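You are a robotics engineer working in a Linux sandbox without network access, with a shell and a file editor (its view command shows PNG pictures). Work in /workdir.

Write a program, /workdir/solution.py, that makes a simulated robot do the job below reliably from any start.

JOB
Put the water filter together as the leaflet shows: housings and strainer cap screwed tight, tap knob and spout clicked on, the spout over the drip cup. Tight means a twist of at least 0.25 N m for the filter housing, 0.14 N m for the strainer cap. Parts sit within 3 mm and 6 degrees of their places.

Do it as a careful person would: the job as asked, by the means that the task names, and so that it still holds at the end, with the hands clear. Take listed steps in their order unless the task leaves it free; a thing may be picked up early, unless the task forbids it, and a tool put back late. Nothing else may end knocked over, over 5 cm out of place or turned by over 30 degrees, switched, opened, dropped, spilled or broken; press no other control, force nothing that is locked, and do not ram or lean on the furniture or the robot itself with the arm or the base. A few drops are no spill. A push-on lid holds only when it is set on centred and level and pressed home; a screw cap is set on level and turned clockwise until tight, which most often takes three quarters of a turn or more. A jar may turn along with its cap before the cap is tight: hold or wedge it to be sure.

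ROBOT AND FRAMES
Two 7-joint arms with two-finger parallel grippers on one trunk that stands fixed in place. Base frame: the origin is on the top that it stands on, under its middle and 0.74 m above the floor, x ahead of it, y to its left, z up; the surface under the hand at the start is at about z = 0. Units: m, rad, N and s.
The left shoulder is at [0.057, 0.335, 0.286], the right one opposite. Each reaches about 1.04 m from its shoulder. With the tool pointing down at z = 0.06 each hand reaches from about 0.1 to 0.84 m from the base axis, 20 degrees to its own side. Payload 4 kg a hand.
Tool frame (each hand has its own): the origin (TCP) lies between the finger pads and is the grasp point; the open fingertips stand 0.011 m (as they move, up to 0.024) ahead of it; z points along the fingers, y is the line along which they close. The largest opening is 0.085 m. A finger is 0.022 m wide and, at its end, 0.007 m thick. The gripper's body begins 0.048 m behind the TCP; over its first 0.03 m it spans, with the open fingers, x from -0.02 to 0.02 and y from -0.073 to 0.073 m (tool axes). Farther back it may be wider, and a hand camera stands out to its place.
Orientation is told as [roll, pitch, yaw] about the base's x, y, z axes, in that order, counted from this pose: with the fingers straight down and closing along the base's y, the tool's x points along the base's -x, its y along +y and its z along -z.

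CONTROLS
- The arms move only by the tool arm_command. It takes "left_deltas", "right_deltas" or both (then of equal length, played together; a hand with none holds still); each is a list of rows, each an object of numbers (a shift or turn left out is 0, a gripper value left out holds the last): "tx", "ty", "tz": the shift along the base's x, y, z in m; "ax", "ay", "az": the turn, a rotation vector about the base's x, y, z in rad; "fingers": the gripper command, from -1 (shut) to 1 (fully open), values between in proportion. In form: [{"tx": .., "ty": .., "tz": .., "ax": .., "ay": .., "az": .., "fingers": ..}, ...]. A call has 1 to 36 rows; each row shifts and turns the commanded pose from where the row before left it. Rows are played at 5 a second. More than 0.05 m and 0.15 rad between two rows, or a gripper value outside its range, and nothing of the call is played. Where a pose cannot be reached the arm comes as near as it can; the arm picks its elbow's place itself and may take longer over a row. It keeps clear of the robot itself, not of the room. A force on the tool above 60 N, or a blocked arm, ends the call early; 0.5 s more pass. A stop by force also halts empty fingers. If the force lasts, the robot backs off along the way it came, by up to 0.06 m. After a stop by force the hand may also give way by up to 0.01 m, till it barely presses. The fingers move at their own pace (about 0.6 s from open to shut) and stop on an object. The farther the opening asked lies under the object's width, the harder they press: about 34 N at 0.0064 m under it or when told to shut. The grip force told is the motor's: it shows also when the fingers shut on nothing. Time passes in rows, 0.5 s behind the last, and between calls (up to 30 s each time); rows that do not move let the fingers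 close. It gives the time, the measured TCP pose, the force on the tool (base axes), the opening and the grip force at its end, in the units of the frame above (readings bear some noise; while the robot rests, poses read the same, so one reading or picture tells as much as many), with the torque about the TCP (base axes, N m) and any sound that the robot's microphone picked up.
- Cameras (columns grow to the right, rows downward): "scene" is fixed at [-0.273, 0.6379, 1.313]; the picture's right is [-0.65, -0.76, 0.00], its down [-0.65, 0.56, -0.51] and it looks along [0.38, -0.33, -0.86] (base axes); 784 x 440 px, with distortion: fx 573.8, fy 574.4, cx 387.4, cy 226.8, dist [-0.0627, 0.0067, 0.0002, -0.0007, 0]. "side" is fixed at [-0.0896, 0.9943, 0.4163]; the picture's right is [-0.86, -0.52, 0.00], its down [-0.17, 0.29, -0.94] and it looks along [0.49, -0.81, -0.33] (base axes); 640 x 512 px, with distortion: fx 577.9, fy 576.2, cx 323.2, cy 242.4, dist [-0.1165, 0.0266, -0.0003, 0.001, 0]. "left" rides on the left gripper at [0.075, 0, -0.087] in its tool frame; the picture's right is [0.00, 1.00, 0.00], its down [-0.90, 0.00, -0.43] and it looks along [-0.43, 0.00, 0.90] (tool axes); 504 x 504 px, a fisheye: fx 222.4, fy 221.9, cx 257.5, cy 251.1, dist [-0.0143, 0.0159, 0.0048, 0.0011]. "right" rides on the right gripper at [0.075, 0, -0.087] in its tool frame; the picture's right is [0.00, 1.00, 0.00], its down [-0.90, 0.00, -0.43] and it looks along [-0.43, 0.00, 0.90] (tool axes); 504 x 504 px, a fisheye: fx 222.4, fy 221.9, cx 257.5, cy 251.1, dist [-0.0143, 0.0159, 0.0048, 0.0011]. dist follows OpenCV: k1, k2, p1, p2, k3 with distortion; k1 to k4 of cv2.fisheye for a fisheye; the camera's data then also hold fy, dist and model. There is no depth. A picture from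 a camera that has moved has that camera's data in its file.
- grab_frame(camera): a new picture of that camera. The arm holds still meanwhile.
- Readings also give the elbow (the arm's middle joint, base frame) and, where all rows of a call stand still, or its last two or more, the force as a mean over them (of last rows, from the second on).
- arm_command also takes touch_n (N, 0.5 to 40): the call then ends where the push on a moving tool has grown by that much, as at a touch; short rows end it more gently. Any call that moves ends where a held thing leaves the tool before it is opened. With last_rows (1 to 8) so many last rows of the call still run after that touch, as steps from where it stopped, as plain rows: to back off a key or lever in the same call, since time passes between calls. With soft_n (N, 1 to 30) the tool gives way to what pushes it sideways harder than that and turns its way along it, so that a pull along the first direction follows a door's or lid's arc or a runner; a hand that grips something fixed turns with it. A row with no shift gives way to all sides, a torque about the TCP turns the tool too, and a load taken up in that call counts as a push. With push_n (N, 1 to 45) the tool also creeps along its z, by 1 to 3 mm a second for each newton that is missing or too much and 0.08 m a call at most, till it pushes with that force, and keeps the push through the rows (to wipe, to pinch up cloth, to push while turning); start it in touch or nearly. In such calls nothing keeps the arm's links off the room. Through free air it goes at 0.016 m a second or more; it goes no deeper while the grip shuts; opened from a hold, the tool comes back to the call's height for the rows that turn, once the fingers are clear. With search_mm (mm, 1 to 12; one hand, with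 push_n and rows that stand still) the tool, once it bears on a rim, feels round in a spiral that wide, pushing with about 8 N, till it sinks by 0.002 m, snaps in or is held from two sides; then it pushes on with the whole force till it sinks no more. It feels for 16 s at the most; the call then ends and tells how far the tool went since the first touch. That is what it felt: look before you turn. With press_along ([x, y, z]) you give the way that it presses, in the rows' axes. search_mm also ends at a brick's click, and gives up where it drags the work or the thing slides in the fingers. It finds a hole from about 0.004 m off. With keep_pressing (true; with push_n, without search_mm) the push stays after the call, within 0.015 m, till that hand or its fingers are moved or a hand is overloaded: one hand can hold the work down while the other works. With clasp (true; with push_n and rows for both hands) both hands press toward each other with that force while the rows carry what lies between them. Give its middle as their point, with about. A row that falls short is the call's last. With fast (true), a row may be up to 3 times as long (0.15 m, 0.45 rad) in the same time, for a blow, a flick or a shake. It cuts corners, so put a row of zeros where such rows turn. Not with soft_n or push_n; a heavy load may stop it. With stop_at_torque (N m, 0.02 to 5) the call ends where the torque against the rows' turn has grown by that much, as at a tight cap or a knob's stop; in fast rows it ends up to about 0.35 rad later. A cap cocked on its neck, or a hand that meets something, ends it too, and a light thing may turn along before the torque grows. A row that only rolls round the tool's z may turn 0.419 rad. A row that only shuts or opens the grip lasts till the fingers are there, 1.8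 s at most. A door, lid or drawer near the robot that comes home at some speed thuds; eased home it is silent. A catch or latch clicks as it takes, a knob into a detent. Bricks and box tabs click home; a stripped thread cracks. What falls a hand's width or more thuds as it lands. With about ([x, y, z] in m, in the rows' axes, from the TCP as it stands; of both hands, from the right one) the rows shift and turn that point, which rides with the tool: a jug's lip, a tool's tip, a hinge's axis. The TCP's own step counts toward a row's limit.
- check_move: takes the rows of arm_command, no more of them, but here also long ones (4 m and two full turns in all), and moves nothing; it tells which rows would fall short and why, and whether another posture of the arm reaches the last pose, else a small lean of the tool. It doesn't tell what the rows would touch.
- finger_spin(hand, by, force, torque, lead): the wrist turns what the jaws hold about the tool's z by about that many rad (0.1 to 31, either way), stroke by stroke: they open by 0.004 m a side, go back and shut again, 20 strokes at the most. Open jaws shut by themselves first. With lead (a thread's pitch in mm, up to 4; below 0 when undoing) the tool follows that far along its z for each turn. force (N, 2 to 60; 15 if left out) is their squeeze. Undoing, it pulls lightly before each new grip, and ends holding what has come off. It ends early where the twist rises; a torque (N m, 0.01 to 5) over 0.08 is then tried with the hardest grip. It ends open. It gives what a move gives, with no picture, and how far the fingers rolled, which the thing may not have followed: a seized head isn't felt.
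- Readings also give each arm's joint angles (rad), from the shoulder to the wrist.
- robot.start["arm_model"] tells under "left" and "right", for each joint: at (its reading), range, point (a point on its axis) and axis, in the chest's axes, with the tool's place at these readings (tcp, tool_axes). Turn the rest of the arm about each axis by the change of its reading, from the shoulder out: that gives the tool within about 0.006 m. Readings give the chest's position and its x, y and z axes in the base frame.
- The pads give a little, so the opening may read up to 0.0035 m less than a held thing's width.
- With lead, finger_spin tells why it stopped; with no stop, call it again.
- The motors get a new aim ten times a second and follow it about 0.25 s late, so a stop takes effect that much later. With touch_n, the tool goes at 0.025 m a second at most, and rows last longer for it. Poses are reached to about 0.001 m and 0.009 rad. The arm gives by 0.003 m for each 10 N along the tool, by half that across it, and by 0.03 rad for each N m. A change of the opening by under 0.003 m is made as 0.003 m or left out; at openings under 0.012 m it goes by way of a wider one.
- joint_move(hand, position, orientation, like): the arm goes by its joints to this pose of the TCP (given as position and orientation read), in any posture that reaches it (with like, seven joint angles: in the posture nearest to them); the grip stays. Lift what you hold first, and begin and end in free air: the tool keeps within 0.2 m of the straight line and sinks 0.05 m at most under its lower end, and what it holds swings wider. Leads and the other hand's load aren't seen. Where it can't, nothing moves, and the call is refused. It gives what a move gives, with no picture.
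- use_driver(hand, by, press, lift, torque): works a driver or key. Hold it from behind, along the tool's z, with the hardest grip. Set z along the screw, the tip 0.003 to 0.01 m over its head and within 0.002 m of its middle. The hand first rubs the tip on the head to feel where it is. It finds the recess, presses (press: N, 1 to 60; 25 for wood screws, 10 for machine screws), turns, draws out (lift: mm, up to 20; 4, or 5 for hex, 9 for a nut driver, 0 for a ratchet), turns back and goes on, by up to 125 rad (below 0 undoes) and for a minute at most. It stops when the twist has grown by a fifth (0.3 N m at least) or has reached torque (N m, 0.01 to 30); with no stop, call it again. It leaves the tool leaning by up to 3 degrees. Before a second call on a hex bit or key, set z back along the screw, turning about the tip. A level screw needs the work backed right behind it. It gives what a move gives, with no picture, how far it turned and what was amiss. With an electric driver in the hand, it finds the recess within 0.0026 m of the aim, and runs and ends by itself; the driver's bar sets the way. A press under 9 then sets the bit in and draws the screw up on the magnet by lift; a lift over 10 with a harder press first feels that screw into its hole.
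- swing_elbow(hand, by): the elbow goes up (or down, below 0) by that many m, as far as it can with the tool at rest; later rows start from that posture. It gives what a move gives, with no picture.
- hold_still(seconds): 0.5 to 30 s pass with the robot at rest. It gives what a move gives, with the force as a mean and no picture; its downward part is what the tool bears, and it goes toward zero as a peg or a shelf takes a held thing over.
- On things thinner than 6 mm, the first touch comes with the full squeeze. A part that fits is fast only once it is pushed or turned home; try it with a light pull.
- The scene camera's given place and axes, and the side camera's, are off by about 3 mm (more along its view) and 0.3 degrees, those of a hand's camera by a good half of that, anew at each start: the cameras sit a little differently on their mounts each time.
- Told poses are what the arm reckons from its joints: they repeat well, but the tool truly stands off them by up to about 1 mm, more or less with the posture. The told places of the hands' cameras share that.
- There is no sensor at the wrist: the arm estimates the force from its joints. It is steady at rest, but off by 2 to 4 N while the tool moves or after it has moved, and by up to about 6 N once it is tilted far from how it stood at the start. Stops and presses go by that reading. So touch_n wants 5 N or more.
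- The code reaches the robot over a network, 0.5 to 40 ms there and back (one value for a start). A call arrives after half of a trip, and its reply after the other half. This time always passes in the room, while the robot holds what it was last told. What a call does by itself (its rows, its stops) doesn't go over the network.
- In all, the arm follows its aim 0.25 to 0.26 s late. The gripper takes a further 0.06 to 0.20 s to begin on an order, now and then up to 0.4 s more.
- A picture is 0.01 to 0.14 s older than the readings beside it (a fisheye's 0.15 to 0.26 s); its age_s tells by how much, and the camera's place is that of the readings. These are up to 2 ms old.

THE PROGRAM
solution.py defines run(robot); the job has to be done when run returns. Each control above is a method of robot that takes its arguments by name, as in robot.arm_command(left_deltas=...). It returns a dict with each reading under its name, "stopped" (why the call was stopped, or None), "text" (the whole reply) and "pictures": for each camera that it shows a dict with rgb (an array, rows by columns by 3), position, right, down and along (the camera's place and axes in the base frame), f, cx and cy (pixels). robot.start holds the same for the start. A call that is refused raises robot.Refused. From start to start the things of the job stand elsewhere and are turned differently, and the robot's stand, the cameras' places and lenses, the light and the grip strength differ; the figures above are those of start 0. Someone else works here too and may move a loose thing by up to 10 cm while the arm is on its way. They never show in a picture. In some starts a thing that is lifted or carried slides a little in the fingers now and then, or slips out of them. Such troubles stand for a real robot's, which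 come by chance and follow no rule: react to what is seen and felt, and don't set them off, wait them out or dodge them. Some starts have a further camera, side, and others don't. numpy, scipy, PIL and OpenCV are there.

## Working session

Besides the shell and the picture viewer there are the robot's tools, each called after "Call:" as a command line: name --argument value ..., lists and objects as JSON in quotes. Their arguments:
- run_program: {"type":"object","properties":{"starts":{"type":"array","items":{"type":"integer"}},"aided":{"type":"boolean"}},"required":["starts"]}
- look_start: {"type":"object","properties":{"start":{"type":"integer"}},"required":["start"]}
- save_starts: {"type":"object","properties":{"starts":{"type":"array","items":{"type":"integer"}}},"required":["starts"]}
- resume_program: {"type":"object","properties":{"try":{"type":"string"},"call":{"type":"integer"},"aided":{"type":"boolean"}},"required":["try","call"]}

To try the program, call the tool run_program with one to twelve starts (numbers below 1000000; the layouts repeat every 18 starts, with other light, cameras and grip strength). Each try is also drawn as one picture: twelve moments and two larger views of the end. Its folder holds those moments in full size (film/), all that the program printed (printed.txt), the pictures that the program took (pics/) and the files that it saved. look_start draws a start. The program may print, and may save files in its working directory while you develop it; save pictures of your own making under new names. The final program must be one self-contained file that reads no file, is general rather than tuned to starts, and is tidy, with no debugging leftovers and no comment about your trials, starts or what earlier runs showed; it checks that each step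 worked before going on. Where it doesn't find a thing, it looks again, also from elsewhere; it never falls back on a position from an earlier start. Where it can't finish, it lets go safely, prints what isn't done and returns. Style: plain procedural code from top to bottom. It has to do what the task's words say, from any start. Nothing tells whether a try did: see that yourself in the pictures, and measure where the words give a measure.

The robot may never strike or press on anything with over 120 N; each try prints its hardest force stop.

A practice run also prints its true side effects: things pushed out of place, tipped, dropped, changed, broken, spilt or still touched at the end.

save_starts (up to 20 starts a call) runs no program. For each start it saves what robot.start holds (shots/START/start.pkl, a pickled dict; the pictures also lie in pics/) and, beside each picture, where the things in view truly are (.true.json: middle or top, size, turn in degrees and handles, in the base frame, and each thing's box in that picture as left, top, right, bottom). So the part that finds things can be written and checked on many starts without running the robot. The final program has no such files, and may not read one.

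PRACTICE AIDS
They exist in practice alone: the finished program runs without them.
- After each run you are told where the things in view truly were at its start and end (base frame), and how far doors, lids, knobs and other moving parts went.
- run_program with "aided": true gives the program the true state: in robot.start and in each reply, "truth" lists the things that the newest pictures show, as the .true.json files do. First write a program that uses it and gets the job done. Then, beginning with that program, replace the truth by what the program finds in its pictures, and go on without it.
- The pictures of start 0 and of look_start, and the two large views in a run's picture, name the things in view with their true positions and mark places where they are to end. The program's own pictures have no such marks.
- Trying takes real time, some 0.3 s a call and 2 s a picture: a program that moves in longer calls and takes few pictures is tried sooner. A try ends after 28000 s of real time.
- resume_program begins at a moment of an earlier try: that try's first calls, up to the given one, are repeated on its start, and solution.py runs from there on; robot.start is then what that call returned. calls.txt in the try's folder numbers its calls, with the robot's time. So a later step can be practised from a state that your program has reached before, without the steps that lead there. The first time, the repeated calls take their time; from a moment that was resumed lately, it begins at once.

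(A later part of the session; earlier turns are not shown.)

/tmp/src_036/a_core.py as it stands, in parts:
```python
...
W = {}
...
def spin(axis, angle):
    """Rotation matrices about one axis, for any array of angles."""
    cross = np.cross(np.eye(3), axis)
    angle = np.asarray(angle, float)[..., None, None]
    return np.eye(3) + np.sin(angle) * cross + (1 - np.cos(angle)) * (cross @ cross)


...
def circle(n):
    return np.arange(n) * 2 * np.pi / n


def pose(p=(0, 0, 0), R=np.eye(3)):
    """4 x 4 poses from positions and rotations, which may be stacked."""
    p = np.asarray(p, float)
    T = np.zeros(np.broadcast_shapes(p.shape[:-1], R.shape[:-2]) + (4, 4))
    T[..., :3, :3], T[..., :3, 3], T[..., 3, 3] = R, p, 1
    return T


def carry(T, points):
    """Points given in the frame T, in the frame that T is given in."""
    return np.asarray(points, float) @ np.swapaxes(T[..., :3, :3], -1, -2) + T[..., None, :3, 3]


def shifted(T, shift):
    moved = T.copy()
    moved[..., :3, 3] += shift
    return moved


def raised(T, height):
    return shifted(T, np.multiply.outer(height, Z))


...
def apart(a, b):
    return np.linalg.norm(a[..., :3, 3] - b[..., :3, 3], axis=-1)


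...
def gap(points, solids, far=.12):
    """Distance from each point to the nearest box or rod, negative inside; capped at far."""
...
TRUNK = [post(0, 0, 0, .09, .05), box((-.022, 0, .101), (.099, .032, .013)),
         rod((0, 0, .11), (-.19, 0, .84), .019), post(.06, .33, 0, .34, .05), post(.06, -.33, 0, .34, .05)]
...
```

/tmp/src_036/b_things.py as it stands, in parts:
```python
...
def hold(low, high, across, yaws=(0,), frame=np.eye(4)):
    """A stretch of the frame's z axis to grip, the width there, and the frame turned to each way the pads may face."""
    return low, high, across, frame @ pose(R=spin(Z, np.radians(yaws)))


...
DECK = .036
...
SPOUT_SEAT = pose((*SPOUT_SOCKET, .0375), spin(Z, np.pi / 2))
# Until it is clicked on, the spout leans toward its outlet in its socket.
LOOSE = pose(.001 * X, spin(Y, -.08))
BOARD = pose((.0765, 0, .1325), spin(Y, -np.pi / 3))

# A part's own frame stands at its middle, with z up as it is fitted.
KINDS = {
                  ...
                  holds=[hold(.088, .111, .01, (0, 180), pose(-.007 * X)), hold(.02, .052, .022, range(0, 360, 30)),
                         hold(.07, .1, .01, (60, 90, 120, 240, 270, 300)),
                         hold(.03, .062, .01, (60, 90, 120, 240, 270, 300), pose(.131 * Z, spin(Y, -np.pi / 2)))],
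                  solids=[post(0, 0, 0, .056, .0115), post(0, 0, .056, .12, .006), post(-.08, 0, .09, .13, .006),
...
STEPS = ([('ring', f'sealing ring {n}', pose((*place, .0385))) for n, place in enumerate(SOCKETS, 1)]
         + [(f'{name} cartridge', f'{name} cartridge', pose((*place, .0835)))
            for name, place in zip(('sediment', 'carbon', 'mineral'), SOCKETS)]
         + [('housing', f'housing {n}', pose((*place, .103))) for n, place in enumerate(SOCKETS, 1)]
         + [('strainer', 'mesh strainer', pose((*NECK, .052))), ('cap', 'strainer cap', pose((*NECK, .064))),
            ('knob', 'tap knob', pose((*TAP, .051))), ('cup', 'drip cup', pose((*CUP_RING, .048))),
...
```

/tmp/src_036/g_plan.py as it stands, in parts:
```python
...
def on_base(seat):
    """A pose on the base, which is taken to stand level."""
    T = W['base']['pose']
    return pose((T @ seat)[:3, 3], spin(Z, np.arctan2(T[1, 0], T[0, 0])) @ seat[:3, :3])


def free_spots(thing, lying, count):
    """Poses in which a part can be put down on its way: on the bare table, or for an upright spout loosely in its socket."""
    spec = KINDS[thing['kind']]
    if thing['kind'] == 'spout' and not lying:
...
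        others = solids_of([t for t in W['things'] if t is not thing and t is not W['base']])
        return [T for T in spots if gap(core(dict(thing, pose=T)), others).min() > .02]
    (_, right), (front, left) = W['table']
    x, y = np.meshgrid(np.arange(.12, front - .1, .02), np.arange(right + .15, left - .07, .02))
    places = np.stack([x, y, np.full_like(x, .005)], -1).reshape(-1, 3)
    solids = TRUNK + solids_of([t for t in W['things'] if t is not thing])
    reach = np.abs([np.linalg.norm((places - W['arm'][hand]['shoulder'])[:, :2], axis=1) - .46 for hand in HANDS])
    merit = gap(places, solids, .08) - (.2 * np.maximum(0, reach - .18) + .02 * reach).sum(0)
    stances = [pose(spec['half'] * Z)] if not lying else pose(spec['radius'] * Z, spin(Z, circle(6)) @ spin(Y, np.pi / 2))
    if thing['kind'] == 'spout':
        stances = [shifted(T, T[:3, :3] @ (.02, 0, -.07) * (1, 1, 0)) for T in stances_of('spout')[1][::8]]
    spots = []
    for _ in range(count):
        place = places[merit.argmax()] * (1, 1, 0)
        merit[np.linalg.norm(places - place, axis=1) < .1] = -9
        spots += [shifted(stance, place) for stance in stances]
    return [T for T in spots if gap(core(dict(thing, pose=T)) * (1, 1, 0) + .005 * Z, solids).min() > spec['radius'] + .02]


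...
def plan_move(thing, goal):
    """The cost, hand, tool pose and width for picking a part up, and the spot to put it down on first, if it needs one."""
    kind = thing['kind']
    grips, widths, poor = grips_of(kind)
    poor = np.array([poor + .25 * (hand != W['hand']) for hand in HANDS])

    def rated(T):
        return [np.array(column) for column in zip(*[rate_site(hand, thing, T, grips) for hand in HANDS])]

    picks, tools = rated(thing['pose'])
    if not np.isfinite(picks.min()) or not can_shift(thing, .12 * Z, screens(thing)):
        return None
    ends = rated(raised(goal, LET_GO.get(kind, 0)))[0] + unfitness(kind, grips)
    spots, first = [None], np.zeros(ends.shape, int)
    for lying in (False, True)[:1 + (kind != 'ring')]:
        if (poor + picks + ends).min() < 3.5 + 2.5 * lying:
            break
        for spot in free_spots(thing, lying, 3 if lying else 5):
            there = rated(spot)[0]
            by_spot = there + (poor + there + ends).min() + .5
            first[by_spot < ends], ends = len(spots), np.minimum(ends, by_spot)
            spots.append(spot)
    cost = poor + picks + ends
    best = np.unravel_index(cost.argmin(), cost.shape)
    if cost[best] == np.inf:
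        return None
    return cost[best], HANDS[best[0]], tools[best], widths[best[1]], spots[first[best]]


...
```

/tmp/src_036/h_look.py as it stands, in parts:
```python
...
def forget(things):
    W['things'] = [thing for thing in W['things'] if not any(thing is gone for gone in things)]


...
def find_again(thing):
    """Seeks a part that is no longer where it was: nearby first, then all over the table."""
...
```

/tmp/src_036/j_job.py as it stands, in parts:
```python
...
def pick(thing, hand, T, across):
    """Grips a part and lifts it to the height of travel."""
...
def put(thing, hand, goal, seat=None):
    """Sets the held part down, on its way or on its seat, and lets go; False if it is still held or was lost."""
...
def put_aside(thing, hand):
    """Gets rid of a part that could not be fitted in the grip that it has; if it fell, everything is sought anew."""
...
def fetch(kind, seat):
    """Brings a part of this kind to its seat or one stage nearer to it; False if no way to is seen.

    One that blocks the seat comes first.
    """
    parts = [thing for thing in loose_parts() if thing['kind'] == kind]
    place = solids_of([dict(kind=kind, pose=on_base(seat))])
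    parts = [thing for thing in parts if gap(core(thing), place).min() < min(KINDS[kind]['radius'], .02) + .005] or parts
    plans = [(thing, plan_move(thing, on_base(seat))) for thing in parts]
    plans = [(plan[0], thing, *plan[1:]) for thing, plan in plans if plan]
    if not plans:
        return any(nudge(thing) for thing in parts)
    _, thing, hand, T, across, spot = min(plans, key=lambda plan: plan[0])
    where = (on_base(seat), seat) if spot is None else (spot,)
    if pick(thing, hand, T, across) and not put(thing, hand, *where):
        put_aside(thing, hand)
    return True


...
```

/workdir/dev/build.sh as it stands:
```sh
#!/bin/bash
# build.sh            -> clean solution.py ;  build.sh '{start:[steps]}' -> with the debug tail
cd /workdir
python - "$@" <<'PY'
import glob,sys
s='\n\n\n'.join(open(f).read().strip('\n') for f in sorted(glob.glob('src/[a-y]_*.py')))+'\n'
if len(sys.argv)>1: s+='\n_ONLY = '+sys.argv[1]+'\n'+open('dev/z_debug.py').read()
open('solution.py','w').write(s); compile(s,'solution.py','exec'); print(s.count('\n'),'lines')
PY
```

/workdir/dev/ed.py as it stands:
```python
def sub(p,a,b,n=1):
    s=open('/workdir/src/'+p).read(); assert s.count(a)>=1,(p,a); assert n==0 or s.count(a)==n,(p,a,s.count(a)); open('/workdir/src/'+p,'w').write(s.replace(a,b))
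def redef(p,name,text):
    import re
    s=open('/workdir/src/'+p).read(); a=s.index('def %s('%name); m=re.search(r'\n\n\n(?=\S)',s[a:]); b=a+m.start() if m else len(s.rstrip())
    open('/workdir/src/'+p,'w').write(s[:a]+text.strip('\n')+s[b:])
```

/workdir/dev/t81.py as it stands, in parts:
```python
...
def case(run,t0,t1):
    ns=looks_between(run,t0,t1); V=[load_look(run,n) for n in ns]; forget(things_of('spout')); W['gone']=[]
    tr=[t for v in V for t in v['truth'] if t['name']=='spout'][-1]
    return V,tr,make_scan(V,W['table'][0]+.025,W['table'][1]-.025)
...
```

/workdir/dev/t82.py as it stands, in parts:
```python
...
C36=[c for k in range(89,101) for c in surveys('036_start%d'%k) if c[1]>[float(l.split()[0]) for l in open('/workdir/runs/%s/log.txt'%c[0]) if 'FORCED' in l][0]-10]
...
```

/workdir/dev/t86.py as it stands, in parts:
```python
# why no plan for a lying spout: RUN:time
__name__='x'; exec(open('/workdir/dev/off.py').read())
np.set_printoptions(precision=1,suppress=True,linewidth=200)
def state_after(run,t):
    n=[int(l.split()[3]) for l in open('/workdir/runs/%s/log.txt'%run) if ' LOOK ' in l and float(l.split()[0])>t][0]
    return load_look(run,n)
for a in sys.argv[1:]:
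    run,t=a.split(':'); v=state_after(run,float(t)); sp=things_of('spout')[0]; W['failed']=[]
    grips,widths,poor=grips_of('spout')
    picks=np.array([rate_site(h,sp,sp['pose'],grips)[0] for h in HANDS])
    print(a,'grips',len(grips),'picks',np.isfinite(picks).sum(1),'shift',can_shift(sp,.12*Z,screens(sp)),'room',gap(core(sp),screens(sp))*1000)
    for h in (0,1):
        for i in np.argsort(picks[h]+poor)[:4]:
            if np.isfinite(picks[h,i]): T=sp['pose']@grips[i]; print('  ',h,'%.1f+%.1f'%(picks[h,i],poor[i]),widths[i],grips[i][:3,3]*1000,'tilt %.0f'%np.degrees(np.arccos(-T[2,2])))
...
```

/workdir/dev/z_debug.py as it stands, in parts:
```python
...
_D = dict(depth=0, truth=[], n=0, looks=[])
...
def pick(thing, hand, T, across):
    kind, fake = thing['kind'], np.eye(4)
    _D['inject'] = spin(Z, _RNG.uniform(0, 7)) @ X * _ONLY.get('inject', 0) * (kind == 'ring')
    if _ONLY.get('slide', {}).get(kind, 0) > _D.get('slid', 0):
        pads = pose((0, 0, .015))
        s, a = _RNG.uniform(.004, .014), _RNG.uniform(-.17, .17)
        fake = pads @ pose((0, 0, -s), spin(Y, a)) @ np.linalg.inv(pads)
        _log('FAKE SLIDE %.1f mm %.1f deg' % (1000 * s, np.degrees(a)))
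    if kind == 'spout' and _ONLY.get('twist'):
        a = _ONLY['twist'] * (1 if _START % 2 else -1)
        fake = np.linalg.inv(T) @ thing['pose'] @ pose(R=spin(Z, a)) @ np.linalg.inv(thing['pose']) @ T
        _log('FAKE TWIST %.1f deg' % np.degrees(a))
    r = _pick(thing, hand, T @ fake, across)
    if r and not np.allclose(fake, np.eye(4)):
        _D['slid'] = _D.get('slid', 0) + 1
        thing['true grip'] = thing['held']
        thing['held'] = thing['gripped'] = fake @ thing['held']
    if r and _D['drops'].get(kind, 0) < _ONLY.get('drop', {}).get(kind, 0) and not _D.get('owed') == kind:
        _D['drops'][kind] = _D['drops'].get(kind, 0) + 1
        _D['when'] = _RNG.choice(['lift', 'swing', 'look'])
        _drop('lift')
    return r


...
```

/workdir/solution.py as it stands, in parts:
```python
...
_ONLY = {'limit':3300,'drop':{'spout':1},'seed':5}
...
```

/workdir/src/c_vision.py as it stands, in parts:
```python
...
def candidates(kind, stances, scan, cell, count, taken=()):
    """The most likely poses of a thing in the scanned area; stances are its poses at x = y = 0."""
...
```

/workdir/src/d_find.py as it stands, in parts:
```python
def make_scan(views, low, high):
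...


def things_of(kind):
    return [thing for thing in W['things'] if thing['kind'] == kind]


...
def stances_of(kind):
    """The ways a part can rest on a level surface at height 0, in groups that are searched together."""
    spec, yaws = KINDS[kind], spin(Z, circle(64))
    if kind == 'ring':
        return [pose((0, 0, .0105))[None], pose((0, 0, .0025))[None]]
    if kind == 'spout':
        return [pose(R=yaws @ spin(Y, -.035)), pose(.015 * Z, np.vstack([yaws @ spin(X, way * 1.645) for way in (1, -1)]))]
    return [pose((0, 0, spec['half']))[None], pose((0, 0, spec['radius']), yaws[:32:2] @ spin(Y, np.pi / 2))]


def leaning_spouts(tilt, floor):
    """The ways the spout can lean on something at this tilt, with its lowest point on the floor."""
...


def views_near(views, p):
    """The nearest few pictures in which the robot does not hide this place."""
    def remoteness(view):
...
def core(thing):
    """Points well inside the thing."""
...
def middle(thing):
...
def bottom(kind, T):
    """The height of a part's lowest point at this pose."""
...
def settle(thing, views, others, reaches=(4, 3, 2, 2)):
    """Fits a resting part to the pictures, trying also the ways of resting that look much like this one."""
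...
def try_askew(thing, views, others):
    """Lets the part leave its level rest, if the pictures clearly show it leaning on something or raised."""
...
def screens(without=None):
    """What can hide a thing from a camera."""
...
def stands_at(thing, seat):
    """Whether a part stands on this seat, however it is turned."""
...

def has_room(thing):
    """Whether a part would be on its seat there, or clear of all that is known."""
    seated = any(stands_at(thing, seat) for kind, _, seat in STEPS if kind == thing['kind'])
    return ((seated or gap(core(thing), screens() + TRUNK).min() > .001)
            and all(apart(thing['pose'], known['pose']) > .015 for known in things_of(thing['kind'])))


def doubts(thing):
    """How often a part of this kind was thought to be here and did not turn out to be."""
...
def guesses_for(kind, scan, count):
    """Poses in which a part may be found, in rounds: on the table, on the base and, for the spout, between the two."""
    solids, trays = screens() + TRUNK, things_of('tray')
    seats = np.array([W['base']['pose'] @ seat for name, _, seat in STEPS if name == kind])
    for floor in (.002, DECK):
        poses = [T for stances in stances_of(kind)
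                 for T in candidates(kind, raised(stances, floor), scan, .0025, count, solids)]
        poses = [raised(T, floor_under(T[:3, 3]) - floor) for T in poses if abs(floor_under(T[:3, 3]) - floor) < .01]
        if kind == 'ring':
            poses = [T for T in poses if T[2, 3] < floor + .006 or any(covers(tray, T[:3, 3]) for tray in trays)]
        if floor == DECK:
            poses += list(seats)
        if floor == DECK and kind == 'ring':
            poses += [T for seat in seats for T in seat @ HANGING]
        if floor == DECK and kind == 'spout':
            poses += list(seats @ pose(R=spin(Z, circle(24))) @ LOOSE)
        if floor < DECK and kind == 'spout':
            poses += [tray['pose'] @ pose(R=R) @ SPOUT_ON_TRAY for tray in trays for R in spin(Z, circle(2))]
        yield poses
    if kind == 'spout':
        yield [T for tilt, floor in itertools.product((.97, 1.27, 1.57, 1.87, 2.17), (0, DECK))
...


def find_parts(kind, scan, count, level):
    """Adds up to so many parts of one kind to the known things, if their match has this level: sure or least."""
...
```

```bash
cd /workdir && python - <<'EOF'
exec(open('/workdir/dev/ed.py').read())
sub('d_find.py','''    if kind == 'spout':
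        yield [T for tilt, floor in itertools.product((.97, 1.27, 1.57, 1.87, 2.17), (0, DECK))
               for T in candidates(kind, leaning_spouts(tilt, floor), scan, .0025, 5, solids)]''','''    around_base = np.clip(W['base']['pose'][:2, 3] + np.array([[-.28], [.28]]), *scan['area'])
    if kind == 'spout' and np.ptp(around_base, axis=0).min() > .15:
        scan = make_scan(scan['views'], *around_base)
        yield [T for tilt, floor in itertools.product((.97, 1.27, 1.57, 1.87, 2.17), (0, DECK))
               for T in candidates(kind, leaning_spouts(tilt, floor), scan, .0025, 5, solids)]''')
sub('d_find.py','''            poses += list(seats @ pose(R=spin(Z, circle(24))) @ LOOSE)''','''            poses += [*seats @ pose(R=spin(Z, circle(24))) @ LOOSE, *seats @ TOPPLED]''')
sub('b_things.py','''LOOSE = pose(.001 * X, spin(Y, -.08))
''','''LOOSE = pose(.001 * X, spin(Y, -.08))
# How it lies across the cup when it has toppled with its foot in the socket's mouth.
TOPPLED = pose(.016 * Z, spin(Z, (-.15, 0, .15)) @ spin(Y, -.96))
''')
redef('d_find.py','has_room','''
def has_room(thing):
    """Whether a part would be on its seat there, or clear of all that is known; one end of the spout may seem not to be."""
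    seated = any(stands_at(thing, seat) for kind, _, seat in STEPS if kind == thing['kind'])
    gaps = np.sort(gap(core(thing), screens() + TRUNK))
    return ((seated or (gaps[1] > 0 if thing['kind'] == 'spout' else gaps[0] > .001))
            and all(apart(thing['pose'], known['pose']) > .015 for known in things_of(thing['kind'])))
''')
sub('b_things.py','''                         hold(.07, .1, .01, (60, 90, 120, 240, 270, 300)),
                         hold(.03, .062, .01, (60, 90, 120, 240, 270, 300), pose(.131 * Z, spin(Y, -np.pi / 2)))],''',
'''                         hold(.07, .1, .01, (60, 90, 120, -60, -90, -120)),
                         hold(.03, .062, .01, [*range(30, 180, 30), *range(-150, 0, 30)], pose(.131 * Z, spin(Y, -np.pi / 2)))],''')
EOF
grep -n "def free_spots" -A24 src/g_plan.py | head -5; python - <<'EOF'
import sys; sys.argv=['x']; __name__='x'
exec(open('/workdir/dev/t82.py').read())
for run,t0,t1 in [c for c in C36 if c[0][-2:]=='00'][:3]:
    V,tr,scan=case(run,t0,t1); c=np.array(tr['centre']); t_=time.process_time()
    f=find_parts('spout',scan,1,'sure') or find_parts('spout',scan,1,'least')
    for th in f: print(t0,'m%.2f'%th['match'],(carry(th['pose'],[(-.037,0,.068)])[0]-c)*1000,np.degrees(np.arccos(th['pose'][2,2])),'%.0fs'%(time.process_time()-t_))
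    if f: W['failed']=[]; p=plan_move(f[0],on_base(SPOUT_SEAT)); print(p and (p[0],p[1],p[3],p[4]))
    for T in on_base(SPOUT_SEAT)@TOPPLED:
        th=dict(kind='spout',pose=T); vs=views_near(V,middle(th)); forget(things_of('spout')); oth=screens()+TRUNK; e0=(carry(T,[(-.037,0,.068)])[0]-c)*1000; settle(th,vs,oth); try_askew(th,vs,oth); print('  ',e0,th['match'],(carry(th['pose'],[(-.037,0,.068)])[0]-c)*1000,np.sort(gap(core(th),oth))[:3]*1000)
EOF
```

```text
106:def free_spots(thing, lying, count):
107-    """Poses in which a part can be put down on its way: on the bare table, or for an upright spout loosely in its socket."""
108-    spec = KINDS[thing['kind']]
109-    if thing['kind'] == 'spout' and not lying:
110-        spots = [on_base(pose(SPOUT_SEAT[:3, 3], spin(Z, yaw))) for yaw in circle(12)]
1255.2 m0.37 [ 0.4 -4.2 -0.8] 56.74897701393188 40s
(np.float64(2.337921696428508), 'right', np.float64(0.01), array([[ 0.8,  0.6,  0. ,  0.2],
       [-0.6,  0.8,  0. , -0.2],
       [ 0. ,  0. ,  1. ,  0. ],
       [ 0. ,  0. ,  0. ,  1. ]]))
   [13.7 -0.7  0.6] 0.22151409770061278 [10.9 -6.5  0.9] [ 4.3  6.1 10.7]
   [2.3 1.4 0.6] 0.37086781833960736 [ 0.4 -4.3 -0.8] [3.1 4.5 8.3]
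   [-9.2  1.8  0.6] 0.2800225354501134 [-4.4 -4.1 -1.8] [2.6 3.  7.7]
1427.0 m0.37 [ 0.4 -2.4 -0.4] 54.96413541113817 39s
(np.float64(2.397698116925817), 'right', np.float64(0.01), array([[ 0.8,  0.6,  0. ,  0.2],
       [-0.6,  0.8,  0. , -0.2],
       [ 0. ,  0. ,  1. ,  0. ],
       [ 0. ,  0. ,  0. ,  1. ]]))
   [13.5 -1.4  0.4] 0.3046521889832433 [  3.8 -13.4  -6.8] [-6.1 -2.3  1.9]
   [2.1 0.8 0.4] 0.3705379052856128 [ 0.4 -2.5 -0.4] [2.9 5.1 9.3]
   [-9.4  1.2  0.4] 0.28431306552129976 [ -3.8 -11.   -9.3] [-4.6 -2.5 -0.1]
1520.6 m0.37 [221.9 -89.9 -17.1] 95.1293705985498 39s
None
   [13.6 -1.5  0.1] 0.2651157716911543 [  6.5 -13.6  -6.4] [-2.3  1.1  1.1]
   [2.3 0.6 0.1] 0.3462766199837766 [ 0.6 -1.8  0. ] [ 4.2  5.5 10.5]
   [-9.2  1.1  0.1] 0.27261778356337496 [ -2.4 -11.2  -6.5] [-3.3  0.9  1.3]
```

```bash
cd /workdir && python - <<'EOF'
exec(open('/workdir/dev/ed.py').read())
sub('b_things.py',"TOPPLED = pose(.016 * Z, spin(Z, (-.15, 0, .15)) @ spin(Y, -.96))","TOPPLED = pose(.016 * Z, spin(Y, -.96))")
sub('g_plan.py',"""        stances = [shifted(T, T[:3, :3] @ (.02, 0, -.07) * (1, 1, 0)) for T in stances_of('spout')[1][::8]]
""","""        # One that leans on something may also be let down as it is, to fall flat by itself.
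        leaning = pose(R=spin(Z, circle(4)) @ thing['pose'][:3, :3]) if thing['pose'][2, 2] < .9 else []
        stances = [*stances_of('spout')[1][::8], *[raised(T, -bottom('spout', T)) for T in leaning]]
        stances = [shifted(T, T[:3, :3] @ (.02, 0, -.07) * (1, 1, 0)) for T in stances]
""")
sub('g_plan.py',"""            by_spot = there + (poor + there + ends).min() + .5
""","""            by_spot = there + min((poor + there + ends).min(), 11 if lying and kind == 'spout' else np.inf) + .5
""")
sub('j_job.py',"""    if pick(thing, hand, T, across) and not put(thing, hand, *where):
        put_aside(thing, hand)
    return True""","""    if pick(thing, hand, T, across):
        if not put(thing, hand, *where):
            put_aside(thing, hand)
        elif kind == 'spout' and thing['pose'][2, 2] < .9:
            find_again(thing)
    return True""")
EOF
time python dev/t86.py 036_start92:1592 036_start92:1671 036_start92:1836 036_start95:1472 036_start95:1554 036_start95:1633 034_start59:438 | grep -v "^   [01]" | cut -c1-110
```

```text
036_start92:1592 grips 5562 picks [33 14] shift True room [ 7.9 11.6 15.3 19.1 22.8 26.8 31.1 35.4 39.6 43.9  
  plan (np.float64(5.820400299761382), 'right', np.float64(0.01), array([112.4, 127.4,  26.5]))
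036_start92:1671 grips 5562 picks [26  9] shift True room [ 8.8 11.5 14.2 16.8 19.5 22.4 25.4 28.5 31.5 34.6  
  plan (np.float64(8.89873022210205), 'left', np.float64(0.01), array([ 179.4, -137.8,   22.3]))
036_start92:1836 grips 5562 picks [15  4] shift True room [ 2.9  5.9  8.9 12.  15.  18.2 21.7 25.2 28.7 32.2  
  plan (np.float64(8.273209684603149), 'left', np.float64(0.01), array([ 182.1, -137.6,   15.7]))
036_start95:1472 grips 5562 picks [11  4] shift True room [ 4.5  7.8 11.1 14.5 17.8 21.4 25.2 29.  32.8 36.6  
  plan (np.float64(8.925546781438735), 'left', np.float64(0.01), array([124.8, -12.6,  24.1]))
036_start95:1554 grips 5562 picks [4 2] shift True room [ 5.2  8.3 11.4 14.5 17.6 20.9 24.4 28.  31.5 35.  -0.
  plan (np.float64(9.546469147457238), 'left', np.float64(0.01), array([123.2, -12.6,  17.7]))
036_start95:1633 grips 5562 picks [0 0] shift True room [ 2.3  5.5  8.8 12.  15.2 18.7 22.4 26.1 29.8 33.5 -2.
  plan None
034_start59:438 grips 5562 picks [39 33] shift True room [28.  25.3 22.5 19.8 17.  14.  10.9  7.7  4.6  1.4  6
  plan None
real	1m6.173s
user	1m4.464s
sys	0m1.683s
```

```bash
cd /workdir; for r in $(ls runs | cut -d_ -f1 | sort -u); do n=$(cat runs/${r}_*/log.txt 2>/dev/null | grep -c "FORCED DROP"); [ "$n" -gt 0 ] && echo "$r: $(cat runs/${r}_*/log.txt | grep 'FORCED DROP' | awk '{print $5}' | sort | uniq -c | tr -s ' \n' ' ') | $(for d in runs/${r}_*; do head -1 $d/printed.txt | cut -c1-22; done | sort | uniq -c | tr -s ' \n' ' ')"; done
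```

```text
022:  12 spout  |  1 r = inner(*a, **k) 5 Not fitted: spout 1 The water filter is pu 3 le 2 list()) 
033:  8 spout  |  6 Not fitted: spout 2 The water filter is pu 
034:  8 spout  |  1 Not fitted: spout 5 The water filter is pu 2 debug time limit 
036:  12 spout  |  4 Not fitted: spout 8 The water filter is pu 
```

```bash
cd /workdir && python - <<'EOF'
s=open('dev/z_debug.py').read()
s=s.replace("""    if r and _D['drops'].get(kind, 0) < _ONLY.get('drop', {}).get(kind, 0) and not _D.get('owed') == kind:""",
"""    _D[kind] = _D.get(kind, 0) + bool(r)
    due = _D[kind] > (_START % 3 if kind in ('ring', 'housing') else 0) and ('cartridge' not in kind or ('sed', 'car', 'min')[_START % 3] == kind[:3])
    if r and due and _D['drops'].get(kind, 0) < _ONLY.get('drop', {}).get(kind, 0):""")
s=s.replace("_RNG.choice(['lift', 'swing', 'look'])","_RNG.choice(['lift', 'swing', 'swing', 'swing', 'look'])")
open('dev/z_debug.py','w').write(s)
EOF
dev/build.sh "{'limit':3600,'drop':{k:1 for k in SEARCH_ORDER},'seed':7}"; awk 'length>125 {print FILENAME":"FNR": "length}' src/*.py; rm -rf /tmp/src_037; cp -r src /tmp/src_037
```

```text
2155 lines
src/b_things.py:122: 128
```

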